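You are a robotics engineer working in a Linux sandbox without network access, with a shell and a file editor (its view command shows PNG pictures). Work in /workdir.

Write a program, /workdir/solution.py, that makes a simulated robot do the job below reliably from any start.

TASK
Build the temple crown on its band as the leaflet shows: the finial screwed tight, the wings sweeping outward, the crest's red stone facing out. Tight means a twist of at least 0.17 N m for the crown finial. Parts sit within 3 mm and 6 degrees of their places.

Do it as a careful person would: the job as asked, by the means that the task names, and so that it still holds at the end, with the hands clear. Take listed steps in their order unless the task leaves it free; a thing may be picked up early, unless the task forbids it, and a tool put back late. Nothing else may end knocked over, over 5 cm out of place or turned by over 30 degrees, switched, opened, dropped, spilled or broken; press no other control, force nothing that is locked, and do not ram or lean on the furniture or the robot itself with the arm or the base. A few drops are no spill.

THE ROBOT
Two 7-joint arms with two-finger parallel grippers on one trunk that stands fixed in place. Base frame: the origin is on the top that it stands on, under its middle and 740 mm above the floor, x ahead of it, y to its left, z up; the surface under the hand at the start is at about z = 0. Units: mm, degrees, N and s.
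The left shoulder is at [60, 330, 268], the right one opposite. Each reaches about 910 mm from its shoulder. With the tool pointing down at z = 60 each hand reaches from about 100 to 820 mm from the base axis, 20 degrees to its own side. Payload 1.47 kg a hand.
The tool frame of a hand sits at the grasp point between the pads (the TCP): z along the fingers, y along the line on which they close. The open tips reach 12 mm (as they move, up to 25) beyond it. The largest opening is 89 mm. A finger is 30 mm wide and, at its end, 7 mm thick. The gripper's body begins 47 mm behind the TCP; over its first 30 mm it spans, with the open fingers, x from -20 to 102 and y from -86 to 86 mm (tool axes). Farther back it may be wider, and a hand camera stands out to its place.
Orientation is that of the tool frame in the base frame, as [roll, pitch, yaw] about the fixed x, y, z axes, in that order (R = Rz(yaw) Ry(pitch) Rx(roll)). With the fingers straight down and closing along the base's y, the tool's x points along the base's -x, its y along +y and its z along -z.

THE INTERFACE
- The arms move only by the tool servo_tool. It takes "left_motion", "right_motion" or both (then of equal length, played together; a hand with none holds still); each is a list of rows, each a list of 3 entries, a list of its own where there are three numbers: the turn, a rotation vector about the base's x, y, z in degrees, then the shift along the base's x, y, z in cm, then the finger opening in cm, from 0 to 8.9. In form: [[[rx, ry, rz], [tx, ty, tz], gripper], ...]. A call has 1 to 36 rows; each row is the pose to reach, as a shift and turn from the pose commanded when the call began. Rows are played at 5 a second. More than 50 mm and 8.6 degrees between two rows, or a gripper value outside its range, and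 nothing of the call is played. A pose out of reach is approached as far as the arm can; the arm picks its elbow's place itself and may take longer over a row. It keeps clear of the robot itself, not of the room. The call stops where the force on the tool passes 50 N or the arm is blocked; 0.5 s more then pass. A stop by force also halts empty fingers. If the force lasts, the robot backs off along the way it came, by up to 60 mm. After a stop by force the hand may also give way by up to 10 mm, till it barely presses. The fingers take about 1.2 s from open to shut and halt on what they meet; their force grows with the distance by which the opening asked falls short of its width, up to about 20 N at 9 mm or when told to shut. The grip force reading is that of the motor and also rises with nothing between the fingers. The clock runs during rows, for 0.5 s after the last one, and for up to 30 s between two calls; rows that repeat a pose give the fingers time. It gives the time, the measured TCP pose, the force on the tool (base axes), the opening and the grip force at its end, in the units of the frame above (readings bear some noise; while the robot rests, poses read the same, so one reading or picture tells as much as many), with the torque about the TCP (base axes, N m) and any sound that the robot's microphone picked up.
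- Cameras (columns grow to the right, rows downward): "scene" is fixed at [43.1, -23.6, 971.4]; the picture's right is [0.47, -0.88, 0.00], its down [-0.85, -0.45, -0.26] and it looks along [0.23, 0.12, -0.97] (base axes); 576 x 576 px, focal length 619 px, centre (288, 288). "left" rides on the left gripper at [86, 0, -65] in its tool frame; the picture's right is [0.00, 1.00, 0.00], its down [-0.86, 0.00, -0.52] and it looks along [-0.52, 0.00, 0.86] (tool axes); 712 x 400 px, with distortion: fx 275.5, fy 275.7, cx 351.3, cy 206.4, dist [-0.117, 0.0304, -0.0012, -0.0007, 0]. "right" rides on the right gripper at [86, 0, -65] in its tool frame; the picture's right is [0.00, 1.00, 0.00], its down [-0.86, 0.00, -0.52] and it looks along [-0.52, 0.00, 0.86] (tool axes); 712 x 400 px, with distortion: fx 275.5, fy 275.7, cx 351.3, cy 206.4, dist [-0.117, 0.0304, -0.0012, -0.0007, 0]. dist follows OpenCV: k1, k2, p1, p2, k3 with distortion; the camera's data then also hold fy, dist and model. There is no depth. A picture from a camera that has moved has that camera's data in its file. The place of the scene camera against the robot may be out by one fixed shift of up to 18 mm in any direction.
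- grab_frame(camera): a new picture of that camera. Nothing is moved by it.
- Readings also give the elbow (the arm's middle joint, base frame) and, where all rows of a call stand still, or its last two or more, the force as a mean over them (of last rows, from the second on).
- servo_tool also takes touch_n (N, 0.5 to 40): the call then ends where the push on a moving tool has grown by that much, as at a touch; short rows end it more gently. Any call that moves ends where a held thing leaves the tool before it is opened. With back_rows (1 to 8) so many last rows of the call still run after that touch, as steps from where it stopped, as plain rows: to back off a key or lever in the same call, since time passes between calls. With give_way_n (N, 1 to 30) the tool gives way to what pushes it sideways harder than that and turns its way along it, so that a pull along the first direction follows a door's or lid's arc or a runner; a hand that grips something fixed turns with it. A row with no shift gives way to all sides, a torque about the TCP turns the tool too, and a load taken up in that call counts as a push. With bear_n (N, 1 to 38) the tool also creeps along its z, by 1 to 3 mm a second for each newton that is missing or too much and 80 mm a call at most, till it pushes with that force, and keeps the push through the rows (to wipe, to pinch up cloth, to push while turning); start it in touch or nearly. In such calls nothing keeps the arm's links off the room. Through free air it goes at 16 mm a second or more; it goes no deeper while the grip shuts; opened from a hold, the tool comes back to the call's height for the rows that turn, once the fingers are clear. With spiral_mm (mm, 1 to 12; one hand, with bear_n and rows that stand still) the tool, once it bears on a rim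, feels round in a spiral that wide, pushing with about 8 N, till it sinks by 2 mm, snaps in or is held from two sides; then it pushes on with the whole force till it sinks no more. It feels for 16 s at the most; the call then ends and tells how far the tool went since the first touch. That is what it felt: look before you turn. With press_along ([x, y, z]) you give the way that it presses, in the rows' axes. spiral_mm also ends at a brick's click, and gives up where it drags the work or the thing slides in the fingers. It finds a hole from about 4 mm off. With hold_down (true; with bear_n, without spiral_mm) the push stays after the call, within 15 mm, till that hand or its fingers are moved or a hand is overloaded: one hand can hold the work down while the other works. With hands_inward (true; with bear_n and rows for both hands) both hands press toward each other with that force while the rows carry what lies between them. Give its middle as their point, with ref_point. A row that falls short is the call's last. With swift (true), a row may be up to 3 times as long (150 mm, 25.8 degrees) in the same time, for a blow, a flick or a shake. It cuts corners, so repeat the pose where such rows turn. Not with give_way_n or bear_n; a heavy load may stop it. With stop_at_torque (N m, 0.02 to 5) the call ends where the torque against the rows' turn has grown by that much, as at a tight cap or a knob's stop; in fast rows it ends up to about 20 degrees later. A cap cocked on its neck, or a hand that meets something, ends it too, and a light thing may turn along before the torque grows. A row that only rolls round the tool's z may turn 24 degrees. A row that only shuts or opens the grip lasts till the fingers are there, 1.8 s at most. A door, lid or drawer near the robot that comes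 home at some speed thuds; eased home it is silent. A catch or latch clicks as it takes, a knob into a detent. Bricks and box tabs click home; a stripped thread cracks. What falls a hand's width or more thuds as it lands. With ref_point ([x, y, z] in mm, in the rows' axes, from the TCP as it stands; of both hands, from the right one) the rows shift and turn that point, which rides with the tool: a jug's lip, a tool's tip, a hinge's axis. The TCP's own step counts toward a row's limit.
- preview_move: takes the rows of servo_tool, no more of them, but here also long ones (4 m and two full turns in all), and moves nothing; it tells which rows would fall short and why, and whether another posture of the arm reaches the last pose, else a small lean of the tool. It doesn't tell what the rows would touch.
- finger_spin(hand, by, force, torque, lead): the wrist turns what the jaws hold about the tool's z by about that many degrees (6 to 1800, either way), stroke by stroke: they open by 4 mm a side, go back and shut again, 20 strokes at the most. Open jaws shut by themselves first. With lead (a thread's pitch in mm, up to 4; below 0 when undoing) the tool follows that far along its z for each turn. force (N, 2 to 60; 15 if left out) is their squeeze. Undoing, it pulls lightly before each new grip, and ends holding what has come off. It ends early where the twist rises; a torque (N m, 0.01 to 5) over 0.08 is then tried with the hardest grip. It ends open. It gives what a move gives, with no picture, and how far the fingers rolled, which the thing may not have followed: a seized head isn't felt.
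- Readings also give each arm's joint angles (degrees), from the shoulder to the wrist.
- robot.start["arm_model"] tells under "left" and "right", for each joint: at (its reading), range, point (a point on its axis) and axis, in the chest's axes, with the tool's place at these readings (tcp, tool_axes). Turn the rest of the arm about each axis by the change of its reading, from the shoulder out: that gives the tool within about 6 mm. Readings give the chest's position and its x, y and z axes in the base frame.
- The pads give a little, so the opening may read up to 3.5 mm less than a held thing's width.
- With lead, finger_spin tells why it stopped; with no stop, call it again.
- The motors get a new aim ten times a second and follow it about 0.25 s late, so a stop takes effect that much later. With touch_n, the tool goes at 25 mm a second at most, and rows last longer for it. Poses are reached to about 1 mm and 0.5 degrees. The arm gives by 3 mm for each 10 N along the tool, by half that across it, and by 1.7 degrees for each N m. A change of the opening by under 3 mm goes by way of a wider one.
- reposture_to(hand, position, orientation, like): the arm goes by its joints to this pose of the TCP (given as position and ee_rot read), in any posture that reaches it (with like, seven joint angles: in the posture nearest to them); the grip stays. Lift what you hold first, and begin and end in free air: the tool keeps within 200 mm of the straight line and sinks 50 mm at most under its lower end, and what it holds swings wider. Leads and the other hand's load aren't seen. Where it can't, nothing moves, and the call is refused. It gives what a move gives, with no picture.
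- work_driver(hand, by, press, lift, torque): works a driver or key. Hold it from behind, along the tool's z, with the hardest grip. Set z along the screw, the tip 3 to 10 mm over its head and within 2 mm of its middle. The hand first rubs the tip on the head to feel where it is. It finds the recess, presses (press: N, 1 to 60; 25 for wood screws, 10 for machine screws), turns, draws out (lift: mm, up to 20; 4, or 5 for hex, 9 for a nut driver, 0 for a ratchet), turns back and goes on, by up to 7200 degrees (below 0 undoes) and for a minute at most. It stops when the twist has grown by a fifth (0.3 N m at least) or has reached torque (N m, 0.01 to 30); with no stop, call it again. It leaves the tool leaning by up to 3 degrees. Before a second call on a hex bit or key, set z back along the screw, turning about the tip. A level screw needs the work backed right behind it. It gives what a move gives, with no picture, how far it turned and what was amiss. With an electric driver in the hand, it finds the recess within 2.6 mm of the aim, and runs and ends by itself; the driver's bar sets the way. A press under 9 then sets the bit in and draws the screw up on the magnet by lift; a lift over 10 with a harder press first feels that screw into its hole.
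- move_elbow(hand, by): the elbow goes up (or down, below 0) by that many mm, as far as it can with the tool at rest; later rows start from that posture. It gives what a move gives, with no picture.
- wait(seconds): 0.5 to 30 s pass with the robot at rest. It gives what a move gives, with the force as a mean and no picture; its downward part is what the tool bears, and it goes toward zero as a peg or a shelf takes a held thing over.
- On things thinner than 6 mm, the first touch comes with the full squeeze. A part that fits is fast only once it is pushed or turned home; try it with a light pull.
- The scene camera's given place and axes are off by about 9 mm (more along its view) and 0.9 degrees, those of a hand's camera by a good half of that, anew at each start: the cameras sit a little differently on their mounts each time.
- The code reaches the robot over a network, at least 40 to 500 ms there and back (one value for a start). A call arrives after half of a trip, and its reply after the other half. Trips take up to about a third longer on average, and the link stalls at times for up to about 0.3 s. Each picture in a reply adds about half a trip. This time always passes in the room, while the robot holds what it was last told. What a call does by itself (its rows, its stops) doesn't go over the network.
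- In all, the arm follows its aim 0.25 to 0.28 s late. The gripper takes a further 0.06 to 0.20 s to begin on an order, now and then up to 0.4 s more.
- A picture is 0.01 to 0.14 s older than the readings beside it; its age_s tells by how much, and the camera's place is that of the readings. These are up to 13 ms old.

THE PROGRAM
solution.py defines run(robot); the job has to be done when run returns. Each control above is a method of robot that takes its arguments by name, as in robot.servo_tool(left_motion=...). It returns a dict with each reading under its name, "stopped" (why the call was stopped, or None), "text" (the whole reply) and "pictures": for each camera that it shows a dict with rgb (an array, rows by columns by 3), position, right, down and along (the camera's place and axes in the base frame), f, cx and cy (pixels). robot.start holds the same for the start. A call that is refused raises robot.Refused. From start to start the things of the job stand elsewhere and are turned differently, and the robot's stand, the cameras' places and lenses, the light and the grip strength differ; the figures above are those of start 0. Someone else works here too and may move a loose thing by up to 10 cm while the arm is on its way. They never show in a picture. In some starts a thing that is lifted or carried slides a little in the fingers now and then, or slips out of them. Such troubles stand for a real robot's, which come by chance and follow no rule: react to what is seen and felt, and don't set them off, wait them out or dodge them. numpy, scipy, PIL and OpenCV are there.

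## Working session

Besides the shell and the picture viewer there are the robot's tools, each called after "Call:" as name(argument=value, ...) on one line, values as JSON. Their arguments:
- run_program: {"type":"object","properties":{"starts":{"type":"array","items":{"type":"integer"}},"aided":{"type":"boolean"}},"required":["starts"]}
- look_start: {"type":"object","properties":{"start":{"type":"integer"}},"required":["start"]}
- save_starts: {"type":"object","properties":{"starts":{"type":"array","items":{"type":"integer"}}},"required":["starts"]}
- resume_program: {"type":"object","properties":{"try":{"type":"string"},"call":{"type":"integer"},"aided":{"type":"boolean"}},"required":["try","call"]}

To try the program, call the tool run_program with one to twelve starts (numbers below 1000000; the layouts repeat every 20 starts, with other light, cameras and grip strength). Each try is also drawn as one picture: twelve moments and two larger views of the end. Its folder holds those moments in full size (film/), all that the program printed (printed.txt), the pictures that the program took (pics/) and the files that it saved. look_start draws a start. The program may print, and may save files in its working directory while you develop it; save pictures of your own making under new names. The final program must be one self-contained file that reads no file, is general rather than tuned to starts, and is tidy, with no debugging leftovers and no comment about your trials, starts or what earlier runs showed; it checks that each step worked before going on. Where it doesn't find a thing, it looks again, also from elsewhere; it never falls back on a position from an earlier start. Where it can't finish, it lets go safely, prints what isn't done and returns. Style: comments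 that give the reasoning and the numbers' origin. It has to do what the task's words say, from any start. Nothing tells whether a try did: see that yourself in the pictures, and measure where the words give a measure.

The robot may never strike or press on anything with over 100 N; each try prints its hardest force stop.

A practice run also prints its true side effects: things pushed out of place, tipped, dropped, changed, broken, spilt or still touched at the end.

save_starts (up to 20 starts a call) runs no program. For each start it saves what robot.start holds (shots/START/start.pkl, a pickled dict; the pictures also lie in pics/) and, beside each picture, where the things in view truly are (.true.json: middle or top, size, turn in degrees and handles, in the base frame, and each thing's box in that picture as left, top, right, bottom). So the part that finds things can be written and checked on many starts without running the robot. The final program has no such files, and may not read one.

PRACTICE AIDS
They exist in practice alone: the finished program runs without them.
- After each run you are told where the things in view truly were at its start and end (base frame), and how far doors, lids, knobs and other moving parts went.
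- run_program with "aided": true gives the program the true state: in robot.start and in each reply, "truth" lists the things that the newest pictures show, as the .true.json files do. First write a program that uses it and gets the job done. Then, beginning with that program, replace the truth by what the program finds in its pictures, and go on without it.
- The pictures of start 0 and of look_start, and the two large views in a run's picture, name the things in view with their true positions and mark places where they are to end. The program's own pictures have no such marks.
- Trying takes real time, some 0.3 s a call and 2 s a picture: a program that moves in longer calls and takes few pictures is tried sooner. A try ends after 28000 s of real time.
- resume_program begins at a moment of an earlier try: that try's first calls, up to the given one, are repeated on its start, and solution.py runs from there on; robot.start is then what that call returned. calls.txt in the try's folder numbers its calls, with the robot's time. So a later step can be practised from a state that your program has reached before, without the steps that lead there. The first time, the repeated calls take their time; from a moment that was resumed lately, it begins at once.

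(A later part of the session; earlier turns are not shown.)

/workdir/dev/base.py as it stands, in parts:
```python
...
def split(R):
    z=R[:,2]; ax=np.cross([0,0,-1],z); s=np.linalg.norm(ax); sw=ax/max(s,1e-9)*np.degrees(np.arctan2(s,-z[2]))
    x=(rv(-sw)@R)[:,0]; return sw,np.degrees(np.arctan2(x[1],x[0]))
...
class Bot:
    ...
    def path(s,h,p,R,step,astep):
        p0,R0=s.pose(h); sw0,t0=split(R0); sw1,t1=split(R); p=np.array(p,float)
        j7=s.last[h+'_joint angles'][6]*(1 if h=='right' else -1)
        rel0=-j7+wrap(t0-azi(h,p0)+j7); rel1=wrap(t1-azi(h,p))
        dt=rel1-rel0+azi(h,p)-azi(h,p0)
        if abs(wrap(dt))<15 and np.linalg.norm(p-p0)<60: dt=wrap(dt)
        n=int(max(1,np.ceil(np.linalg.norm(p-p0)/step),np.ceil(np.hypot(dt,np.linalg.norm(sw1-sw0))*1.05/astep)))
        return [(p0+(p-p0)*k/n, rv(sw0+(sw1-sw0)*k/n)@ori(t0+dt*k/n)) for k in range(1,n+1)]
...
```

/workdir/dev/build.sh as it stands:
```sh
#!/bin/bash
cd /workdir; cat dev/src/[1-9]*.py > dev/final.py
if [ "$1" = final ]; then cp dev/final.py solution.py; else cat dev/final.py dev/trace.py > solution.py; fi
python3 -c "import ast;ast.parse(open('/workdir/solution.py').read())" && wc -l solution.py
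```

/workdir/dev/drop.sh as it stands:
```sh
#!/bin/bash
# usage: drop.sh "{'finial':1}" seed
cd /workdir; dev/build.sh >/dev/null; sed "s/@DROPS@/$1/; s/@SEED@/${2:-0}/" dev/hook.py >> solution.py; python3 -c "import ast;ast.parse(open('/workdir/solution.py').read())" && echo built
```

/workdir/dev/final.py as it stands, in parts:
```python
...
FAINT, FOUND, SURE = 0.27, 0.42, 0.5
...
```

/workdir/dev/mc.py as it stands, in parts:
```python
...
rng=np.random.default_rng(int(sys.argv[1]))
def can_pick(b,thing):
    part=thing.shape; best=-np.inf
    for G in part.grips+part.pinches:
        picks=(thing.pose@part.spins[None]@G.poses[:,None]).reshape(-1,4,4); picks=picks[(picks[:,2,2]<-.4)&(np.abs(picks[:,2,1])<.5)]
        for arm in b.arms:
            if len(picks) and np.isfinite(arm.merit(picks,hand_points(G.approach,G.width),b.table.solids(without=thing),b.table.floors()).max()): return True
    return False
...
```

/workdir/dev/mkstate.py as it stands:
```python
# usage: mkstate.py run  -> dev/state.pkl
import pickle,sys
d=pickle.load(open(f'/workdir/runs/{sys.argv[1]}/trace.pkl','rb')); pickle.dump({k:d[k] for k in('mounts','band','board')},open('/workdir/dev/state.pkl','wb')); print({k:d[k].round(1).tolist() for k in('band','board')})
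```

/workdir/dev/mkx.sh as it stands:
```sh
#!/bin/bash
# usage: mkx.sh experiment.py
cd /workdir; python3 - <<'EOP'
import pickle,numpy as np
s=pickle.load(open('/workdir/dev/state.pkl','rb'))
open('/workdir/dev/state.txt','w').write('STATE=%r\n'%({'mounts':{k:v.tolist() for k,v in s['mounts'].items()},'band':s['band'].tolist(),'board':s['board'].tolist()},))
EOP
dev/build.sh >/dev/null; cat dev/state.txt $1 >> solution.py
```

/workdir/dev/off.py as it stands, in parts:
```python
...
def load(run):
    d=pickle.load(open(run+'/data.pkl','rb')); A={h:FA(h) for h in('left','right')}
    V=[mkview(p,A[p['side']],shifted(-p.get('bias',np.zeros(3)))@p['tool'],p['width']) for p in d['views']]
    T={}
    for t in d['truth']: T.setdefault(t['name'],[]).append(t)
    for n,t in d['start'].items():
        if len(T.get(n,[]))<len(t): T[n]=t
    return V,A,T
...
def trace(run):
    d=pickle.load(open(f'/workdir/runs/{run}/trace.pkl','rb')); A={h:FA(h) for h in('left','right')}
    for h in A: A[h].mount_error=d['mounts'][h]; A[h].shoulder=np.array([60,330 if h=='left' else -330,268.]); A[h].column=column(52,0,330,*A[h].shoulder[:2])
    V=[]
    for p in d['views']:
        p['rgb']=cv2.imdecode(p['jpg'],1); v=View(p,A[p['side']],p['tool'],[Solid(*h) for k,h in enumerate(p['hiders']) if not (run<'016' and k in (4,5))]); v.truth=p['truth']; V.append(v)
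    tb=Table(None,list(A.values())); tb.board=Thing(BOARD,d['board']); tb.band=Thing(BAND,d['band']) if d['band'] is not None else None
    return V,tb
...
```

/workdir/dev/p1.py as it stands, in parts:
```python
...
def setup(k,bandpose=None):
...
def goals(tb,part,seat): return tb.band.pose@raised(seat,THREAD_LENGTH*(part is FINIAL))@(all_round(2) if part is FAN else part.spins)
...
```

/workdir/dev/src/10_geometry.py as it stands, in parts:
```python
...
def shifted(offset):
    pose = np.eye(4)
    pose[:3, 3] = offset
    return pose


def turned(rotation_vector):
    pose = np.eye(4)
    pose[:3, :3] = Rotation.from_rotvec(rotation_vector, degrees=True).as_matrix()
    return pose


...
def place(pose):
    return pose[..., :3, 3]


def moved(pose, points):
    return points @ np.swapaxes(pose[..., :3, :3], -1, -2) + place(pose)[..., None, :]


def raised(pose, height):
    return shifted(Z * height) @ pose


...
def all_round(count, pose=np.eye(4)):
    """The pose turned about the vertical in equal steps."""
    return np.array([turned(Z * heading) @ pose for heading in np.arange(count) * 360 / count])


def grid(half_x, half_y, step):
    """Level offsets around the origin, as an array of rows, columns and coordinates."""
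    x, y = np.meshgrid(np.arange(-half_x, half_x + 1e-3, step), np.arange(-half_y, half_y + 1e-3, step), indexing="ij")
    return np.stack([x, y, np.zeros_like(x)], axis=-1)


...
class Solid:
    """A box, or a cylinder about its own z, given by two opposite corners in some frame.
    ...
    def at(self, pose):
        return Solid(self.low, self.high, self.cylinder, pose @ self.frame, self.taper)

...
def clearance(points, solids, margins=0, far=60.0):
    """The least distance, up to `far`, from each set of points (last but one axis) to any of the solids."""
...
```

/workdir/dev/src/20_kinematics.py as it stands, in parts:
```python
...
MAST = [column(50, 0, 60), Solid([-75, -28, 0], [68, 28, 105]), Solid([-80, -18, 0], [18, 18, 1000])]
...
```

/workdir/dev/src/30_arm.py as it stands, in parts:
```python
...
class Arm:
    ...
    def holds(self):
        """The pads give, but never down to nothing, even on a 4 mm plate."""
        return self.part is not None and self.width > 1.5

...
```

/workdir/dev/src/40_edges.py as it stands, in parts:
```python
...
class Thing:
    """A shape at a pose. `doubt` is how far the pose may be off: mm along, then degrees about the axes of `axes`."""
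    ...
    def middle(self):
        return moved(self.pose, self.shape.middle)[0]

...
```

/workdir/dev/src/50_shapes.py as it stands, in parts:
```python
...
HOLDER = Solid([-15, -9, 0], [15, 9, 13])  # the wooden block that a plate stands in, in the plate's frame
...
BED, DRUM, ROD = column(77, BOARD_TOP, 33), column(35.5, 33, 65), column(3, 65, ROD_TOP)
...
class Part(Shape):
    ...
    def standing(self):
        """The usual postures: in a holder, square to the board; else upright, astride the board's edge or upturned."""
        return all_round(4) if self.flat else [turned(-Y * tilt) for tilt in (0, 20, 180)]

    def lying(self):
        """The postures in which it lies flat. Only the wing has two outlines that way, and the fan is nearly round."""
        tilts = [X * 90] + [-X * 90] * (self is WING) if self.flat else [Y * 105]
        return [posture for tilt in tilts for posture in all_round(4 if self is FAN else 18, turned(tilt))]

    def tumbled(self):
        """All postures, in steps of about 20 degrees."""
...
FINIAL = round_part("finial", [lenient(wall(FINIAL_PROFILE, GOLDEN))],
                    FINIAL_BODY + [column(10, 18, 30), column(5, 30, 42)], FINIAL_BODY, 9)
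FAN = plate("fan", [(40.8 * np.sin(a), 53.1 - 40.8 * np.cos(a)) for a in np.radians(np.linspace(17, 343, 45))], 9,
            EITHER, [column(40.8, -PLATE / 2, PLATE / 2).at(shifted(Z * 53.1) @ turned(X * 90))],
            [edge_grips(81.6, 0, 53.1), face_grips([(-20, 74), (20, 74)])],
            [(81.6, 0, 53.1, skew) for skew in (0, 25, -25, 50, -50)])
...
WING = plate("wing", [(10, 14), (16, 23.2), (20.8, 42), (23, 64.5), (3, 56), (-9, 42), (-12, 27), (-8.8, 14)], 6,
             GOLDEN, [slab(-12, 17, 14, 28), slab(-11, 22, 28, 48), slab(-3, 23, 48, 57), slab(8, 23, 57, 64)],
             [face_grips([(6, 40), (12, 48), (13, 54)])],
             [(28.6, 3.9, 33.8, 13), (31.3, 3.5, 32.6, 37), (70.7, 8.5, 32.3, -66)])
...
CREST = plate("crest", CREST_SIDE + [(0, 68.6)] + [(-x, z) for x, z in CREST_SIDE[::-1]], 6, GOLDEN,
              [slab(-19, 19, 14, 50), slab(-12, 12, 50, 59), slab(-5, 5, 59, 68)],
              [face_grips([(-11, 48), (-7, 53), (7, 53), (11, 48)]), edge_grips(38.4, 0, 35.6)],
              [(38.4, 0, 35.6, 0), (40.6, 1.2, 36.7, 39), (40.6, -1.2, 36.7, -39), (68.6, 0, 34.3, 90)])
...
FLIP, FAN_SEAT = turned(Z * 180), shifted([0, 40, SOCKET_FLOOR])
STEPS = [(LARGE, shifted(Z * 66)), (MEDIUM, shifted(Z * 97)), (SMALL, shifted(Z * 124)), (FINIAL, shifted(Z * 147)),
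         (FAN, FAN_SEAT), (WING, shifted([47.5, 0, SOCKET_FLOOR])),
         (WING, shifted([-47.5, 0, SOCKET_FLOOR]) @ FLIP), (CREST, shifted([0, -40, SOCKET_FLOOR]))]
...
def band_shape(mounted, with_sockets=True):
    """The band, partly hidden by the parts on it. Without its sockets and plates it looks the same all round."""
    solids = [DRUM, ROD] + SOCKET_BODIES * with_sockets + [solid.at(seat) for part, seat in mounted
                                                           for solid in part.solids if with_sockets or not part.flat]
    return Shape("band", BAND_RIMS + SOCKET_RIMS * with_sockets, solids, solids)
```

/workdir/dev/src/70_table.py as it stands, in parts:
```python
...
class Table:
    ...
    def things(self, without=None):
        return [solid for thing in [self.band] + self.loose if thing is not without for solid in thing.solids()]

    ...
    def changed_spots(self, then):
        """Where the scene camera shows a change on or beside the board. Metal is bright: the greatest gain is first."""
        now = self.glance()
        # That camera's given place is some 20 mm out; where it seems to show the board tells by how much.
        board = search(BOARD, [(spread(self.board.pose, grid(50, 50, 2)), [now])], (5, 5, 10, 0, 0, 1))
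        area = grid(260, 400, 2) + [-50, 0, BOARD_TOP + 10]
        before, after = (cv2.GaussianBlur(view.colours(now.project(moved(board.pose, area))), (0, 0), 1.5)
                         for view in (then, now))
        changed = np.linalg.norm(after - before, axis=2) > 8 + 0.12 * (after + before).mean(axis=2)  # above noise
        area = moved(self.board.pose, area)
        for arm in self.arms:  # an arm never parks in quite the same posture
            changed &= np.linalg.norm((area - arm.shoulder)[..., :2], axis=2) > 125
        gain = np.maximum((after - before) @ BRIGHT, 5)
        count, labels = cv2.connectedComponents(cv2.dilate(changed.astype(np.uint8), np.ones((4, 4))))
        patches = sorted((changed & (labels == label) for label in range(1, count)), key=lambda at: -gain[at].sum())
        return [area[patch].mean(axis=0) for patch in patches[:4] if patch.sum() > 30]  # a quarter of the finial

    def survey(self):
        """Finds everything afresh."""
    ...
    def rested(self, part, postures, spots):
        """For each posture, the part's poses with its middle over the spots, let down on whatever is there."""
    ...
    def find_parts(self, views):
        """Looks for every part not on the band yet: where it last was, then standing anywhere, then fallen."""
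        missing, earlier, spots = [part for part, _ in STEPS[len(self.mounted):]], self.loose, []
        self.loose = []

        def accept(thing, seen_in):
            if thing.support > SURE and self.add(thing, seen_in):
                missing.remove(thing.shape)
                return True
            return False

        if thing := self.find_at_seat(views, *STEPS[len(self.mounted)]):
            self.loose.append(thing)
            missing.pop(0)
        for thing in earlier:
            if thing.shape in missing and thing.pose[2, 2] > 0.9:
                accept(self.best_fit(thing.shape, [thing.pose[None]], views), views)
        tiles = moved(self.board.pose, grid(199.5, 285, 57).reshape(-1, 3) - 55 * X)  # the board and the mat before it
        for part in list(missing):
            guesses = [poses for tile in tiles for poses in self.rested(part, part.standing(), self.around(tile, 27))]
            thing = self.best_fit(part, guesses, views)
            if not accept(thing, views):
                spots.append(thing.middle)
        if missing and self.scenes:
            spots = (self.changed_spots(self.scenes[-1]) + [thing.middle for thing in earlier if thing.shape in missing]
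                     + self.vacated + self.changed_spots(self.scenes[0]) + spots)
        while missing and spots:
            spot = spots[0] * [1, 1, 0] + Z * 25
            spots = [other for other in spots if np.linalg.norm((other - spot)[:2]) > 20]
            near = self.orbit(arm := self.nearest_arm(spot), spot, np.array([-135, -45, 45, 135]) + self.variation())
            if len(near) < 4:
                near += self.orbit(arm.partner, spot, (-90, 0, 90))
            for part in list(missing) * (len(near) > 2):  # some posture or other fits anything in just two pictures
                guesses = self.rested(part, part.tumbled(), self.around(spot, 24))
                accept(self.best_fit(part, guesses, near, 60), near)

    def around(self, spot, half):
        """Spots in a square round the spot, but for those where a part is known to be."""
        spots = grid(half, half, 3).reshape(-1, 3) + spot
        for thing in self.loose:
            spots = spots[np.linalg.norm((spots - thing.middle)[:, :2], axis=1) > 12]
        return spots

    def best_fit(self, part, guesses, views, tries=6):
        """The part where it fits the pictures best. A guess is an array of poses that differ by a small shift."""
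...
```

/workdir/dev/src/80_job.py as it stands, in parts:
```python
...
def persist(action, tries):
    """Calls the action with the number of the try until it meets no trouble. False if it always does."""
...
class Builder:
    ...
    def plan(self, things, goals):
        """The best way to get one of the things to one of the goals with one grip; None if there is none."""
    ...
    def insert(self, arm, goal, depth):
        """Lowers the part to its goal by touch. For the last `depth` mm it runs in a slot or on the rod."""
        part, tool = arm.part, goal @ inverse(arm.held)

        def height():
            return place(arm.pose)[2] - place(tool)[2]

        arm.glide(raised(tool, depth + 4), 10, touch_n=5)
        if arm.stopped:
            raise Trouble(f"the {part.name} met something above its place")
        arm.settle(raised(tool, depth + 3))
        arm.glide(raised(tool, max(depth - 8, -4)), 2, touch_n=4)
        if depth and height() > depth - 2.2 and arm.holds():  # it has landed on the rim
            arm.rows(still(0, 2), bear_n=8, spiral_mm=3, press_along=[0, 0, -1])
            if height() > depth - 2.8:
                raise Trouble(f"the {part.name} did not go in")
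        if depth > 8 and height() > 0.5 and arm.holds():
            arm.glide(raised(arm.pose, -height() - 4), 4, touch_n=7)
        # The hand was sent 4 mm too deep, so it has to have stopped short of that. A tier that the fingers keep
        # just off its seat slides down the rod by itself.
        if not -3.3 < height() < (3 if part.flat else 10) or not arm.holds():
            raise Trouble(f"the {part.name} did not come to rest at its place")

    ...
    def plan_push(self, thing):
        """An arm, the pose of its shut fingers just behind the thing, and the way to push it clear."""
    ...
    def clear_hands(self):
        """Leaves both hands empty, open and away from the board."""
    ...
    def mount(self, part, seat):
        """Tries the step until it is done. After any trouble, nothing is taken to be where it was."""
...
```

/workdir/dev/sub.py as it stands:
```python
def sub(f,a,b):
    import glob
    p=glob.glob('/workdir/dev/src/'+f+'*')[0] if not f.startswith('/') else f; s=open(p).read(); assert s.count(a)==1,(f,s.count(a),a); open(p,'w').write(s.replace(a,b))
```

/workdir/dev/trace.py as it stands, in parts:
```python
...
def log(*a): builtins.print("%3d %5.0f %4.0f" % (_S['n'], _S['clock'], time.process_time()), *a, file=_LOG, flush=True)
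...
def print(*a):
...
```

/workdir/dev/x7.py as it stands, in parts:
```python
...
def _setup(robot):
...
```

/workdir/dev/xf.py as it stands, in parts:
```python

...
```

```bash
cd /workdir; cat > /tmp/e.py <<'EOF'
exec(open('/workdir/dev/sub.py').read())
sub('70','''        missing, earlier, spots = [part for part, _ in STEPS[len(self.mounted):]], self.loose, []''',
'''        missing, earlier, hints = [part for part, _ in STEPS[len(self.mounted):]], self.loose, []''')
sub('70','''        tiles = moved(self.board.pose, grid(199.5, 285, 57).reshape(-1, 3) - 55 * X)  # the board and the mat before it
        for part in list(missing):
            guesses = [poses for tile in tiles for poses in self.rested(part, part.standing(), self.around(tile, 27))]
            thing = self.best_fit(part, guesses, views)
            if not accept(thing, views):
                spots.append(thing.middle)
        if missing and self.scenes:
            spots = (self.changed_spots(self.scenes[-1]) + [thing.middle for thing in earlier if thing.shape in missing]
                     + self.vacated + self.changed_spots(self.scenes[0]) + spots)
''','''        for part in list(missing):
            thing = self.anywhere(part, part.standing(), views)
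            if not accept(thing, views):
                hints += [thing, self.anywhere(part, part.lying(), views)]
        # A fallen part can be in any posture, which takes close pictures to tell. The likeliest spots come first.
        spots = [hint.middle for hint in hints if hint.support > SURE]
        if missing and self.scenes:
            spots += (self.changed_spots(self.scenes[-1]) + [thing.middle for thing in earlier if thing.shape in missing]
                      + self.vacated + self.changed_spots(self.scenes[0]))
        spots += [hint.middle for hint in hints]
'''.replace('''            spots += (self.changed_spots(self.scenes[-1]) + [thing.middle for thing in earlier if thing.shape in missing]
                      + self.vacated + self.changed_spots(self.scenes[0]))
''','''            spots += self.changed_spots(self.scenes[-1]) + [old.middle for old in earlier if old.shape in missing]
            spots += self.vacated + self.changed_spots(self.scenes[0])
'''))
sub('70','part.tumbled(), self.around(spot, 24))','part.tumbled(), self.around(spot, 30))')
sub('70','''    def around(self, spot, half):''','''    def anywhere(self, part, postures, views):
        """The best fit of the part in one of the postures, on the board or on the mat between it and the robot."""
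        tiles = moved(self.board.pose, grid(199.5, 285, 57).reshape(-1, 3) - 55 * X)
        guesses = [poses for tile in tiles for poses in self.rested(part, postures, self.around(tile, 27))]
        return self.best_fit(part, guesses, views)

    def around(self, spot, half):''')
sub('70','''        return [area[patch].mean(axis=0) for patch in patches[:4] if patch.sum() > 30]  # a quarter of the finial''',
'''        return [np.average(area[patch], axis=0, weights=gain[patch])
                for patch in patches[:4] if patch.sum() > 30]  # a quarter of the finial''')
sub('80','''        # The hand was sent 4 mm too deep, so it has to have stopped short of that. A tier that the fingers keep
        # just off its seat slides down the rod by itself.
        if not -3.3 < height() < (3 if part.flat else 10) or not arm.holds():
''','''        # The hand was sent 4 mm too deep, so it has to have stopped short of that; but the finial may have caught
        # its thread, and must not be pulled up again. A tier that is let go just off its seat slides down by itself.
        if (height() < -3.3 and part is not FINIAL) or height() > (3 if part.flat else 10) or not arm.holds():
''')
EOF
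python3 /tmp/e.py; dev/build.sh; awk 'length>120{print FILENAME":"FNR": "length}' dev/src/*.py; python3 dev/mkstate.py 036_start59; cat dev/xf.py > dev/x7.py; cat >> dev/x7.py <<'EOF'
def _exp(robot):
    b, tb = _setup(robot)
    tb.holders=[(p,shifted(place(tb.board.pose)+[x,y,14])@turned(Z*-90)) for p,x,y in ((FAN,35,-200),(CREST,-125,-200),(WING,-45,-155),(WING,-45,-255))]
    b.clear_hands(); tb.survey()
    log('RESULT', b.mount(*STEPS[4]), persist(b.check_fan, 8))
_run = _exp
EOF
dev/mkx.sh dev/x7.py; sed -n 420,442p runs/036_start59/calls.txt | tr '\n' ' '
```

```text
1914 solution.py
{'band': [[-0.2, -1.0, -0.0, 341.3], [1.0, -0.2, -0.0, -88.7], [-0.0, -0.0, 1.0, -0.0], [0.0, 0.0, 0.0, 1.0]], 'board': [[1.0, 0.0, -0.0, 320.0], [-0.0, 1.0, 0.0, -100.0], [0.0, -0.0, 1.0, 0.0], [0.0, 0.0, 0.0, 1.0]]}
420 857.2 s servo_tool 421 859.3 s servo_tool 422 861.1 s servo_tool 423 862.7 s servo_tool 424 865.1 s reposture_to 425 867.1 s reposture_to 426 870.2 s reposture_to 427 873.0 s reposture_to 428 874.0 s servo_tool 429 875.3 s servo_tool 430 875.5 s grab_frame 431 876.8 s servo_tool 432 880.2 s reposture_to 433 883.2 s reposture_to 434 884.4 s servo_tool 435 884.7 s grab_frame 436 886.0 s servo_tool 437 886.2 s grab_frame 438 889.8 s reposture_to 439 892.8 s reposture_to 440 894.6 s servo_tool 441 898.0 s reposture_to 442 900.5 s reposture_to 
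```

Call:
resume_program(try="036_start59", call=439, aided=true)

```text
start 59: the program ran to its end; ended at 1365 s after 250 calls; force stops 0; side effects: none; picture: runs/037_start59/film.png
truly, at the start (base frame, mm): bedded crown band middle [342.0, -89.0, 85.0], turned 104.0 degrees; large crown tier middle [133.0, 9.0, 22.0], turned 170.0 degrees; medium crown tier middle [230.0, 157.0, 26.0], turned 47.0 degrees; small crown tier middle [341.0, -228.0, 24.0], turned -96.0 degrees; round crown fan middle [355.0, -300.0, 60.0], turned -90.0 degrees; leaf crest middle [195.0, -300.0, 48.0], turned -90.0 degrees; crown wing middle [275.0, -255.0, 46.0], turned -90.0 degrees; crown wing middle [275.0, -355.0, 46.0], turned -90.0 degrees; crown finial middle [294.0, 132.0, 33.0], turned 81.0 degrees; folded blue t-shirt middle [345.0, -586.0, 29.0], turned -90.0 degrees; folded blue t-shirt middle [359.0, -584.0, 9.0], turned -91.0 degrees; yellow polishing cloth middle [541.0, 291.0, 20.0]; washing basket middle [385.0, 344.0, 30.0], turned -90.0 degrees; blue work t-shirt middle [299.0, 340.0, 50.0]; red work board middle [320.0, -100.0, 13.0], turned -90.0 degrees; crown leaflet middle [608.0, -179.0, 133.0], turned -90.0 degrees
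truly, at the end (base frame, mm): bedded crown band middle [342.0, -89.0, 85.0], turned 104.0 degrees; large crown tier middle [343.0, -88.0, 81.0], turned 169.0 degrees; medium crown tier middle [343.0, -89.0, 110.0], turned -1.0 degrees; small crown tier middle [342.0, -88.0, 135.0], turned 32.0 degrees; round crown fan middle [-9.0, -631.0, 2.0], turned -121.0 degrees; leaf crest middle [195.0, -300.0, 48.0], turned -90.0 degrees; crown wing middle [275.0, -255.0, 46.0], turned -90.0 degrees; crown wing middle [275.0, -355.0, 46.0], turned -90.0 degrees; crown finial middle [342.0, -89.0, 168.0], turned 1.0 degrees; purple coin case middle [275.0, 890.0, 8.0], turned -95.0 degrees; stamped ingot middle [355.0, 820.0, 8.0], turned -80.0 degrees; folded blue t-shirt middle [345.0, -586.0, 29.0], turned -90.0 degrees; folded blue t-shirt middle [359.0, -584.0, 9.0], turned -91.0 degrees; round gilt casket middle [435.0, 890.0, 10.0], turned -90.0 degrees; wooden cloth tray middle [355.0, 545.0, 10.0], turned 0.0 degrees; red gift box inner wall middle [375.0, 982.0, 2.0], turned to -0.0 degrees (shut 90.0, open 0.0)
truly, parts that move: red gift box inner wall turns from 90 (shut) to 0 (open) degrees: -0 at the start, -0 to -0 on the way, -0 at the end; red gift box wall top turns from 90 (shut) to 0 (open) degrees: -0 at the start, -0 to -0 on the way, -0 at the end
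Trouble: the fan is not to be seen
Trouble: the fan is not to be seen
Trouble: the fan is not to be seen
DEV CAP
```

```bash
cd /workdir; V='xxxx' W=230 dev/lg 037_start59 | grep -v 'find_parts\|at seat None\|route 2\|touch_n\|refit True\|found wing\|found crest' | head -50
```

```text
  4   882    1     servo_tool right {} [ 230.1 -770.1  289.9] w 88.8 F [0.3, -1.1, 1.1] | heard: thud
 55   958   20     tab 0.33 107
 75  1018   48     tab 0.21 78
 75  1018   48   tumbled [11, 12, 13, 14] fan [341.9 -92.8  67. ] tilt 8 yaw -143 sup 0.47 | err [350.9 538.2  65. ] true tilt 90 yaw -121.0
 78  1036   48 TROUBLE in step the fan is not to be seen
 78  1036   48 PRINT Trouble: the fan is not to be seen
131  1119   66     tab 0.35 99
151  1163   78     tab 0.57 75
151  1163   78   tumbled [26, 27, 28, 29] fan [ 482.  -242.5   34. ] tilt 38 yaw -91 sup 0.40 | err [491.  388.5  32. ] true tilt 90 yaw -121.0
171  1204   89   tumbled [30, 31, 32, 33] fan [345.3 -85.8  55. ] tilt 11 yaw 82 sup 0.43 | err [354.3 545.2  53. ] true tilt 90 yaw -121.0
174  1220   89 TROUBLE in step the fan is not to be seen
174  1220   89 PRINT Trouble: the fan is not to be seen
227  1299  108     tab 0.34 107
247  1347  120   tumbled [45, 46, 47, 48] fan [344.2 -86.3  57.7] tilt 12 yaw 110 sup 0.50 | err [353.2 544.7  55.7] true tilt 90 yaw -121.0
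250  1364  120 TROUBLE in step the fan is not to be seen
250  1364  120 PRINT Trouble: the fan is not to be seen
250  1364  120 END
```

```bash
cd /workdir; cat dev/mc.py; cat dev/hook.py
```

```text
exec(open('/workdir/dev/p1.py').read().split("if __name__")[0])
rng=np.random.default_rng(int(sys.argv[1]))
def can_pick(b,thing):
    part=thing.shape; best=-np.inf
    for G in part.grips+part.pinches:
        picks=(thing.pose@part.spins[None]@G.poses[:,None]).reshape(-1,4,4); picks=picks[(picks[:,2,2]<-.4)&(np.abs(picks[:,2,1])<.5)]
        for arm in b.arms:
            if len(picks) and np.isfinite(arm.merit(picks,hand_points(G.approach,G.width),b.table.solids(without=thing),b.table.floors()).max()): return True
    return False
res=collections.defaultdict(list)
t0=time.time()
while time.time()-t0<150:
    k=rng.integers(20); b=setup(k); tb=b.table; i=rng.choice([0,2,3,4,5,6,7]); part,seat=STEPS[i]
    for p,s in STEPS[:i+1]: th=[t for t in tb.loose if t.shape is p][0]; tb.loose.remove(th)
    tb.mounted=STEPS[:i]; tb.band.shape=band_shape(tb.mounted)
    way=[th.middle,np.array([330,rng.choice([-60,60]),0]),place(tb.band.pose)]; u=rng.integers(2); spot=way[u]+(way[u+1]-way[u])*rng.uniform()+rng.normal(size=3)*30
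    posture=turned(Z*rng.uniform(0,360))@(turned(X*90*rng.choice([-1,1])) if part.flat else turned(Y*rng.choice([0,112 if part is not FINIAL else 100,112 if part is not FINIAL else 100])))
    pose=posture@shifted(-part.middle); pose[:2,3]+=spot[:2]; P=moved(pose,part.edges[::3,:3])
    onb=(np.abs((P-place(tb.board.pose))[:,:2])<[160,320]).all(axis=1)
    if onb.any()!=onb.all(): continue
    pose[2,3]+=12*onb.all()-P[:,2].min(); P=moved(pose,part.edges[::3,:3])
    if clearance(P[None],tb.solids())[0]<0: continue
    d=P[:,:2]-place(tb.band.pose)[:2]; r=np.linalg.norm(d,axis=1).min()
    if r<75:
        if r<45: continue
        pose[:2,3]+=unit(d.mean(axis=0))*(75-r+rng.uniform(0,15)); P=moved(pose,part.edges[::3,:3])
        if clearance(P[None],tb.solids())[0]<0 or (np.abs((P-place(tb.board.pose))[:,:2])<[160,320]).all()!=onb.all(): continue
    t=Thing(part,pose); tb.loose.append(t); ok=can_pick(b,t); res[part.name].append(ok)
    if not ok:
        try:
            t1=time.time(); arm,tool,way=b.plan_push(t); t2=Thing(part,shifted(way*55)@pose); tb.loose[-1]=t2
            print('PUSH',arm.side,'lean %.0f'%angle_between(tool[:3,2],-Z),'out %.0f'%angle_between(way,(t.middle-place(tb.band.pose))*[1,1,0]),can_pick(b,t2),'%.0fs'%(time.time()-t1),end=' ');  tb.loose[-1]=t
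        except Trouble: print('NO PUSH',end=' ')
    if not ok: print(k,part.name,t.middle.round(),'bed gap %.0f'%(np.linalg.norm(P[:,:2]-place(tb.band.pose)[:2],axis=1).min()-75),'other gap %.0f'%clearance(P[None],tb.solids(without=t))[0],'tilt %.0f'%angle_between(pose[:3,2],Z),flush=True)
print({k:(sum(v),len(v)) for k,v in res.items()})

# ---- dev: forced drops
_DROPS = dict(@DROPS@)
_rng = None
_pick0 = Builder.pick
def _pick(s, plan):
    global _rng
    _pick0(s, plan); arm = plan.arm; name = arm.part.name
    _rng = _rng or np.random.default_rng(int(abs(arm.robot.start['left_position'][0] * 100 + arm.robot.start['right_position'][1] * 10)) + @SEED@)
    if _DROPS.get(name, 0) > 0:
        _DROPS[name] -= 1
        up = overhead(arm.pose[None], hand_points(arm.width))[0]; mode = _rng.choice(3, p=[.4, .4, .2])
        if mode == 0: arm.glide(between(arm.pose, up, _rng.uniform(.15, 1)), 45)
        else:
            goal = up.copy(); target = np.array([330, _rng.choice([-60, 60]), 0.]) if mode == 1 else place(s.table.band.pose) + _rng.uniform(-40, 40, 3)
            goal[:2, 3] += (target - place(up))[:2] * (_rng.uniform(.1, 1) if mode == 1 else 1)
            arm.glide(up, 45); arm.glide(goal, 45)
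        log('FORCED DROP', name, mode, place(arm.pose)); arm.set_opening(arm.width + 8); arm.set_opening(0)
        raise Trouble('forced drop of ' + name)
Builder.pick = _pick
```

```bash
cd /workdir; cat > dev/mc2.py <<'EOF'
exec(open('/workdir/dev/mc.py').read().split("res=collections")[0])
def scene(k,i):
    b=setup(k); tb=b.table
    for p,s in STEPS[:i+1]: th=[t for t in tb.loose if t.shape is p][0]; tb.loose.remove(th)
    tb.mounted=STEPS[:i]; tb.band.shape=band_shape(tb.mounted); return b,tb
def verdict(b,t,seat):
    tb=b.table; part=t.shape; tb.loose.append(t)
    if can_pick(b,t): return 'pick'
    try:
        arm,tool,way=b.plan_push(t); t2=Thing(part,shifted(way*55)@t.pose); tb.loose[-1]=t2
        return 'push+pick' if can_pick(b,t2) else 'push only'
    except Trouble: return 'STUCK'
if sys.argv[1]=='0':
    b,tb=scene(19,4); t=Thing(FAN,shifted([467,-299,14])@turned(Z*-104)@turned(X*90)@shifted(-FAN.middle)); print(t.middle,t.pose[:3,2]); print(verdict(b,t,FAN_SEAT))
    p=b.plan([t],tb.band.pose@FAN_SEAT@all_round(2)); print(p and (p.score,p.arm.side,(t.pose@p.grip).round(2)))
res=collections.defaultdict(collections.Counter); t0=time.time()
while time.time()-t0<240:
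    k=rng.integers(20); i=rng.choice([0,2,3,4,4,5,7]); part,seat=STEPS[i]; b,tb=scene(k,i)
    zone=rng.choice(['far','left','right','near','mat'])
    rel={'far':[rng.uniform(115,185),rng.uniform(-300,300)],'left':[rng.uniform(-150,150),rng.uniform(280,320)],'right':[rng.uniform(-150,150),rng.uniform(-325,-280)],'near':[rng.uniform(-200,-140),rng.uniform(-300,300)],'mat':[rng.uniform(-290,-200),rng.uniform(-300,300)]}[zone]
    spot=place(tb.board.pose)+[*rel,0]
    posture=turned(Z*rng.uniform(0,360))@(turned(X*90*rng.choice([-1,1])) if part.flat else turned(Y*rng.choice([0,112 if part is not FINIAL else 100,112 if part is not FINIAL else 100])))
    pose=posture@shifted(-part.middle); pose[:2,3]+=spot[:2]; P=moved(pose,part.edges[::3,:3])
    onb=(np.abs((P-place(tb.board.pose))[:,:2])<[160,320]).all(axis=1); mid=(np.abs(rel)<[155,315]).all()
    if not mid and onb.any(): continue
    pose[2,3]+=12*mid-P[:,2].min(); P=moved(pose,part.edges[::3,:3])
    if clearance(P[None],[HOLDER.at(p) for _,p in tb.holders]+tb.things()+MAST+[a.column for a in b.arms]+[Solid(BED.low,BED.high,True).at(raised(tb.band.pose,-10))])[0]<0 or P[:,0].max()>515 or np.abs((P-place(tb.board.pose))[:,1]).max()>335: continue
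    t=Thing(part,pose); v=verdict(b,t,seat); res[zone][v]+=1
    if v in('STUCK','push only'): print(k,zone,part.name,np.round(rel),t.middle.round(),v,flush=True)
print(dict(res))
EOF
(python3 dev/mc2.py 0 > /tmp/a0 2>&1 & python3 dev/mc2.py 1 > /tmp/a1 2>&1; wait); head -50 /tmp/a0; tail -1 /tmp/a0; head -30 /tmp/a1; tail -1 /tmp/a1
```

```text
[ 467. -299.   14.] [-0.97  0.24  0.  ]
pick
(np.float64(15.732941360714328), 'left', array([[   0.74,   -0.24,    0.62,  462.48],
       [  -0.19,   -0.97,   -0.16, -297.87],
       [   0.64,   -0.  ,   -0.77,   32.54],
       [   0.  ,    0.  ,    0.  ,    1.  ]]))
18 mat fan [-252.   72.] [ 68. 122.   2.] push only
3 near fan [-142.  255.] [178. 305.  14.] push only
5 right large tier [-101. -295.] [ 219. -345.   28.] STUCK
4 right finial [ -90. -302.] [ 230. -352.   33.] STUCK
2 mat large tier [-238.  290.] [ 82. 240.  16.] STUCK
18 right crest [  46. -314.] [ 366. -264.   14.] push only
1 left small tier [128. 297.] [448. 247.  27.] STUCK
18 right wing [  35. -313.] [ 355. -263.   14.] push only
18 left fan [ -1. 287.] [319. 337.  14.] push only
17 left small tier [ 54. 311.] [374. 161.  24.] push only
16 left wing [108. 299.] [428. 249.  14.] push only
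11 mat small tier [-282. -197.] [  38. -247.   11.] STUCK
12 far small tier [176.  95.] [496.  45.  15.] STUCK
{np.str_('right'): Counter({'pick': 3, 'STUCK': 2, 'push only': 2, 'push+pick': 1}), np.str_('mat'): Counter({'pick': 12, 'push+pick': 2, 'STUCK': 2, 'push only': 1}), np.str_('far'): Counter({'pick': 7, 'STUCK': 1}), np.str_('near'): Counter({'push only': 1, 'pick': 1}), np.str_('left'): Counter({'pick': 7, 'push only': 3, 'STUCK': 1, 'push+pick': 1})}
{np.str_('right'): Counter({'pick': 3, 'STUCK': 2, 'push only': 2, 'push+pick': 1}), np.str_('mat'): Counter({'pick': 12, 'push+pick': 2, 'STUCK': 2, 'push only': 1}), np.str_('far'): Counter({'pick': 7, 'STUCK': 1}), np.str_('near'): Counter({'push only': 1, 'pick': 1}), np.str_('left'): Counter({'pick': 7, 'push only': 3, 'STUCK': 1, 'push+pick': 1})}
14 right small tier [  40. -308.] [ 360. -358.   27.] push only
1 left wing [149. 290.] [469. 240.  14.] STUCK
1 right finial [ -40. -305.] [ 280. -355.   23.] STUCK
6 near wing [-198. -188.] [ 122. -238.    2.] STUCK
5 left crest [132. 281.] [452. 231.  14.] STUCK
9 right crest [-116. -304.] [ 204. -304.   14.] push only
14 left wing [-91. 290.] [229. 240.  14.] push only
8 left wing [122. 310.] [442. 310.  14.] STUCK
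8 mat finial [-212.  249.] [108. 249.  11.] STUCK
3 mat wing [-238.  188.] [ 82. 238.   2.] STUCK
0 right small tier [ -41. -312.] [ 279. -262.   27.] STUCK
1 right large tier [-111. -295.] [ 209. -345.   28.] STUCK
17 mat wing [-273.  -79.] [  47. -229.    2.] push only
3 left small tier [ 71. 307.] [391. 357.  27.] push only
{np.str_('far'): Counter({'pick': 8}), np.str_('right'): Counter({'pick': 10, 'STUCK': 3, 'push only': 2, 'push+pick': 1}), np.str_('left'): Counter({'pick': 5, 'STUCK': 3, 'push only': 2, 'push+pick': 1}), np.str_('mat'): Counter({'pick': 6, 'push+pick': 2, 'STUCK': 2, 'push only': 1}), np.str_('near'): Counter({'pick': 3, 'STUCK': 1})}
{np.str_('far'): Counter({'pick': 8}), np.str_('right'): Counter({'pick': 10, 'STUCK': 3, 'push only': 2, 'push+pick': 1}), np.str_('left'): Counter({'pick': 5, 'STUCK': 3, 'push only': 2, 'push+pick': 1}), np.str_('mat'): Counter({'pick': 6, 'push+pick': 2, 'STUCK': 2, 'push only': 1}), np.str_('near'): Counter({'pick': 3, 'STUCK': 1})}
```

```bash
cd /workdir; cat > dev/q2.py <<'EOF'
import pickle,sys,glob,numpy as np,os
for run in sorted(glob.glob('runs/0[123]*')):
    if not os.path.exists(run+'/trace.pkl') or not os.path.exists(run+'/log.txt'): continue
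    if 'no longer where' not in open(run+'/log.txt').read(): continue
    d=pickle.load(open(run+'/trace.pkl','rb')); last={}; out=[]; B=d['board'][:2,3]
    for v in d['views']:
        for n,qs in v['truth'].items():
            if n.split()[-1] not in('tier','finial','fan','crest','band'): continue
            q=qs[0]; c=np.array(q['centre'])
            if n in last and 15<np.linalg.norm(c-last[n][0])<125 and c[2]<62 and last[n][0][2]<62 and q.get('tilt',0)==last[n][1].get('tilt',0): out.append('%s n%d %s->%s rel %s d%.0f'%(n,v['n'],last[n][0],c,(c[:2]-B).round(),np.linalg.norm(c-last[n][0])))
            last[n]=(c,q)
    print(run,out[:2])
EOF
python3 dev/q2.py; sed -n 1,30p dev/p1.py
```

```text
runs/015_start12 ['crown finial n209 [427. 155.  33.]->[358. 190.  33.] rel [ 38. 240.] d77']
runs/016_start3 ['crown finial n227 [418. 216.  33.]->[454. 288.  33.] rel [134. 238.] d80']
runs/022_start1 ['large crown tier n118 [164. 199.  28.]->[171. 213.  28.] rel [-149.  263.] d16', 'medium crown tier n282 [451. -14.  26.]->[376. -44.  26.] rel [56.  6.] d81']
runs/022_start5 []
runs/024_start11 ['large crown tier n99 [ 350. -127.   28.]->[ 392. -203.   28.] rel [  72. -153.] d87']
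runs/032_start22 ['small crown tier n241 [406. 244.  24.]->[371. 169.  24.] rel [ 51. 219.] d83']
runs/032_start23 ['large crown tier n101 [278. 306.  28.]->[317. 226.  28.] rel [ -3. 176.] d89']
runs/032_start28 ['crown finial n298 [438. 168.  33.]->[391. 134.  33.] rel [ 71. 134.] d58']
runs/036_start58 ['crown finial n297 [132. 150.  21.]->[ 71. 147.  21.] rel [-249.   97.] d61']
exec(open('/workdir/dev/off.py').read())
import json
class R: pass
def truth(k):
    T={}
    for f in glob.glob(f'/workdir/shots/{k}/**/*scene*.true.json',recursive=True):
        j=json.load(open(f)); j=j if isinstance(j,list) else j.get('things') or j.get('truth')
        for t in j: T.setdefault(t['name'],[]).append(t)
    return T
def setup(k,bandpose=None):
    r=R(); r.start=pickle.load(open(f'/workdir/shots/{k}/start.pkl','rb')); b=Builder(r); T=truth(k); tb=b.table
    for a in b.arms:
        g=shifted(a.shoulder*[1,1,0]+[170,440*a.outward,290])@pointing(30*a.outward,0)
        a.reply=dict(a.reply); a.reply[a.side+'_position']=place(g); a.reply[a.side+'_ee_rot']=Rotation.from_matrix(g[:3,:3]).as_euler('xyz',degrees=True); a.reply[a.side+'_joint angles']=a.chain.solve(g[None])[0][0]
    t=T['bedded crown band'][0]; tb.band=Thing(BAND,shifted([*t['centre'][:2],0])@turned(Z*t['yaw']) if bandpose is None else bandpose); tb.board=Thing(BOARD,shifted([*T['red work board'][0]['centre'][:2],0]))
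    for n,p in NM.items():
        for t in T[n]:
            P=shifted(t['centre'])@turned(-Y*t.get('tilt',0))@turned(Z*t['yaw']*p.flat)@shifted(-p.middle)
            tb.loose.append(Thing(p,P))
            if p.flat: tb.holders.append((p,P))
    return b
def goals(tb,part,seat): return tb.band.pose@raised(seat,THREAD_LENGTH*(part is FINIAL))@(all_round(2) if part is FAN else part.spins)
def simulate(b,steps=range(8)):
    tb=b.table; out=''
    for i,(part,seat) in enumerate(STEPS):
        t0=time.time(); p=None
        if i in steps:
          p=b.plan([t for t in tb.loose if t.shape is part],goals(tb,part,seat))
          if p is None: out+=' | NONE '+part.name
          else:
```

```bash
cd /workdir; cat > dev/mc3.py <<'EOF'
exec(open('/workdir/dev/mc2.py').read().split("if sys.argv[1]=='0'")[0])
res=collections.Counter(); t0=time.time()
while time.time()-t0<400:
    k=rng.integers(20); i=rng.integers(4); part,seat=STEPS[i]; old=[t for t in setup(k).table.loose if t.shape is part][0]; b,tb=scene(k,i)
    if old.pose[2,2]<0: continue
    a=rng.uniform(0,6.283); spot=old.middle[:2]+rng.uniform(55,95)*np.array([np.cos(a),np.sin(a)]); pose=shifted([*spot,0]); P=moved(pose,part.edges[::3,:3])
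    rel=(P-place(tb.board.pose))[:,:2]; onb=(np.abs(rel)<[160,320]).all(axis=1)
    if onb.any()!=onb.all() or rel[:,0].max()>160 or np.abs(rel[:,1]).max()>320: continue
    pose[2,3]=12*onb.all(); P=moved(pose,part.edges[::3,:3])
    if clearance(P[None],[HOLDER.at(p) for _,p in tb.holders]+tb.things()+MAST+[a.column for a in b.arms]+[Solid(BED.low,BED.high,True).at(raised(tb.band.pose,-10))])[0]<10: continue
    t=Thing(part,pose); tb.loose.append(t); p=b.plan([t],goals(tb,part,seat)); tb.loose.pop()
    v='direct' if p else verdict(b,t,seat); res[v]+=1
    if v!='direct': print(k,part.name,(t.middle-place(tb.board.pose)).round(),t.middle.round(),v,flush=True)
print(dict(res))
EOF
(python3 dev/mc3.py 0 > /tmp/a0 2>&1 & python3 dev/mc3.py 1 > /tmp/a1 2>&1; wait); tail -30 /tmp/a0; tail -30 /tmp/a1
```

```text
7 finial [-221.  294.   21.] [ 99. 244.  21.] STUCK
7 finial [-229.  293.   21.] [ 91. 243.  21.] STUCK
18 finial [-202.  191.   21.] [118. 241.  21.] push+pick
{'direct': 168, 'STUCK': 2, 'push+pick': 1}
16 finial [-103.  305.   33.] [217. 255.  33.] push+pick
14 large tier [-195.  266.   16.] [125. 216.  16.] pick
{'direct': 178, 'push+pick': 1, 'pick': 1}
```

```bash
cd /workdir; dev/drop.sh "{'fan':2,'crest':1}" 3
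```

```text
built
```

Call:
run_program(starts=[53,47,79], aided=true)

```text
start 53: the program ran to its end; ended at 3222 s after 1716 calls; force stops 0; side effects: none; picture: runs/038_start53/film.png
truly, at the start (base frame, mm): bedded crown band middle [184.0, -17.0, 85.0], turned 16.0 degrees; large crown tier middle [406.0, 166.0, 28.0], turned 82.0 degrees; medium crown tier middle [415.0, -59.0, 26.0], turned -84.0 degrees; small crown tier middle [123.0, 145.0, 12.0], turned 81.0 degrees; round crown fan middle [355.0, -200.0, 60.0], turned -90.0 degrees; leaf crest middle [195.0, -200.0, 48.0], turned -90.0 degrees; crown wing middle [275.0, -155.0, 46.0], turned -90.0 degrees; crown wing middle [275.0, -255.0, 46.0], turned -90.0 degrees; crown finial middle [244.0, 298.0, 33.0], turned 106.0 degrees; crown leaflet middle [600.0, -69.0, 133.0], turned -92.0 degrees; red work board middle [320.0, 0.0, 13.0], turned -90.0 degrees; folded blue t-shirt middle [346.0, -486.0, 29.0], turned -89.0 degrees; folded blue t-shirt middle [359.0, -484.0, 9.0], turned -91.0 degrees; yellow polishing cloth middle [541.0, 391.0, 20.0]; washing basket middle [385.0, 444.0, 30.0], turned -90.0 degrees
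truly, at the end (base frame, mm): bedded crown band middle [184.0, -17.0, 85.0], turned 16.0 degrees; large crown tier middle [183.0, -17.0, 81.0], turned -168.0 degrees; medium crown tier middle [184.0, -17.0, 110.0], turned -2.0 degrees; small crown tier middle [184.0, -17.0, 135.0], turned -133.0 degrees; round crown fan middle [173.0, 21.0, 94.0], turned 15.0 degrees; leaf crest middle [149.0, -213.0, 10.0], turned -39.0 degrees; crown wing middle [234.0, -2.0, 80.0], turned 16.0 degrees; crown wing middle [133.0, -32.0, 80.0], turned -164.0 degrees; crown finial middle [184.0, -17.0, 168.0], turned 117.0 degrees; wooden cloth tray middle [355.0, 645.0, 10.0], turned 0.0 degrees; stamped ingot middle [355.0, 920.0, 8.0], turned -80.0 degrees; folded blue t-shirt middle [346.0, -486.0, 29.0], turned -89.0 degrees; blue work t-shirt middle [299.0, 441.0, 50.0]; round gilt casket middle [435.0, 990.0, 10.0], turned -90.0 degrees; folded blue t-shirt middle [359.0, -484.0, 9.0], turned -90.0 degrees; red gift box inner wall middle [375.0, 1082.0, 2.0], turned to -0.0 degrees (shut 90.0, open 0.0)
truly, parts that move: red gift box inner wall turns from 90 (shut) to 0 (open) degrees: -0 at the start, -0 to -0 on the way, -0 at the end
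Trouble: forced drop of fan
Trouble: forced drop of fan
Trouble: the fan had to be put down for a new grip
Trouble: the fan had to be put down for a new grip
Trouble: forced drop of crest
Trouble: the crest had to be put down for a new grip
Trouble: the crest had to be put down for a new grip
Trouble: no hand can get at the crest
Trouble: no hand can get at the crest
DEV CAP

start 47: the program ran to its end; ended at 2002 s after 1063 calls; force stops 0; side effects: crown fan was dropped, not set down; picture: runs/038_start47/film.png
truly, at the start (base frame, mm): bedded crown band middle [260.0, -50.0, 85.0], turned -90.0 degrees; large crown tier middle [445.0, -58.0, 28.0], turned 45.0 degrees; medium crown tier middle [137.0, 101.0, 14.0], turned 62.0 degrees; small crown tier middle [352.0, 63.0, 24.0], turned 156.0 degrees; round crown fan middle [355.0, -250.0, 60.0], turned -90.0 degrees; leaf crest middle [195.0, -250.0, 48.0], turned -90.0 degrees; crown wing middle [275.0, -205.0, 46.0], turned -90.0 degrees; crown wing middle [275.0, -305.0, 46.0], turned -90.0 degrees; crown finial middle [163.0, 236.0, 33.0], turned -48.0 degrees; crown leaflet middle [604.0, 3.0, 133.0], turned -89.0 degrees; red work board middle [320.0, -50.0, 13.0], turned -90.0 degrees; folded blue t-shirt middle [346.0, -536.0, 29.0], turned -89.0 degrees; yellow polishing cloth middle [541.0, 341.0, 20.0]; folded blue t-shirt middle [359.0, -534.0, 9.0], turned -91.0 degrees; washing basket middle [385.0, 394.0, 30.0], turned -90.0 degrees; blue work t-shirt middle [299.0, 391.0, 50.0]
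truly, at the end (base frame, mm): bedded crown band middle [260.0, -50.0, 85.0], turned -90.0 degrees; large crown tier middle [260.0, -50.0, 81.0], turned 102.0 degrees; medium crown tier middle [260.0, -50.0, 110.0], turned -32.0 degrees; small crown tier middle [260.0, -50.0, 135.0], turned -159.0 degrees; round crown fan middle [0.0, 60.0, 2.0], turned -178.0 degrees; leaf crest middle [195.0, -250.0, 48.0], turned -90.0 degrees; crown wing middle [275.0, -205.0, 46.0], turned -90.0 degrees; crown wing middle [275.0, -305.0, 46.0], turned -90.0 degrees; crown finial middle [260.0, -50.0, 168.0], turned 87.0 degrees; folded blue t-shirt middle [346.0, -536.0, 29.0], turned -89.0 degrees; folded blue t-shirt middle [359.0, -534.0, 9.0], turned -91.0 degrees
truly, parts that move: red gift box inner wall turns from 90 (shut) to 0 (open) degrees: -0 at the start, -0 to -0 on the way, -0 at the end; red gift box wall top turns from 90 (shut) to 0 (open) degrees: -0 at the start, -0 to -0 on the way, -0 at the end
Trouble: the left arm was stopped on its way: stopped (left hand): the held thing left the tool; the commanded pose is now the measured one
Trouble: forced drop of fan
Trouble: forced drop of fan
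Trouble: the fan is not to be seen in the hand
Trouble: the fan had to be put down for a new grip
Trouble: no hand can get at the fan
Trouble: no hand can get at the fan
DEV CAP

start 79: the program ran to its end; ended at 2417 s after 1357 calls; force stops 0; side effects: none; picture: runs/038_start79/film.png
truly, at the start (base frame, mm): bedded crown band middle [342.0, -89.0, 85.0], turned 104.0 degrees; large crown tier middle [133.0, 9.0, 22.0], turned 170.0 degrees; medium crown tier middle [230.0, 157.0, 26.0], turned 47.0 degrees; small crown tier middle [341.0, -228.0, 24.0], turned -96.0 degrees; round crown fan middle [355.0, -300.0, 60.0], turned -90.0 degrees; leaf crest middle [195.0, -300.0, 48.0], turned -90.0 degrees; crown wing middle [275.0, -255.0, 46.0], turned -90.0 degrees; crown wing middle [275.0, -355.0, 46.0], turned -90.0 degrees; crown finial middle [294.0, 132.0, 33.0], turned 81.0 degrees; crown leaflet middle [608.0, -179.0, 133.0], turned -90.0 degrees; red work board middle [320.0, -100.0, 13.0], turned -90.0 degrees; blue work t-shirt middle [299.0, 341.0, 50.0]; yellow polishing cloth middle [541.0, 291.0, 20.0]; washing basket middle [385.0, 344.0, 30.0], turned -90.0 degrees
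truly, at the end (base frame, mm): bedded crown band middle [342.0, -89.0, 85.0], turned 104.0 degrees; large crown tier middle [342.0, -88.0, 81.0], turned -130.0 degrees; medium crown tier middle [342.0, -90.0, 110.0], turned 7.0 degrees; round crown fan middle [334.0, -194.0, 52.0], turned -92.0 degrees; leaf crest middle [195.0, -300.0, 48.0], turned -90.0 degrees; crown wing middle [275.0, -255.0, 46.0], turned -90.0 degrees; crown wing middle [275.0, -355.0, 46.0], turned -90.0 degrees; folded blue t-shirt middle [346.0, -586.0, 29.0], turned -89.0 degrees; folded blue t-shirt middle [359.0, -584.0, 9.0], turned -91.0 degrees
truly, parts that move: red gift box inner wall turns from 90 (shut) to 0 (open) degrees: -0 at the start, -0 to -0 on the way, -0 at the end; red gift box wall top turns from 90 (shut) to 0 (open) degrees: -0 at the start, -0 to -0 on the way, -0 at the end; red gift box front wall turns from 90 (shut) to 0 (open) degrees: -0 at the start, -0 to -0 on the way, -0 at the end
Trouble: forced drop of fan
Trouble: forced drop of fan
Trouble: the fan is not to be seen
Trouble: the fan is not to be seen
Trouble: the fan is not to be seen
DEV CAP
```

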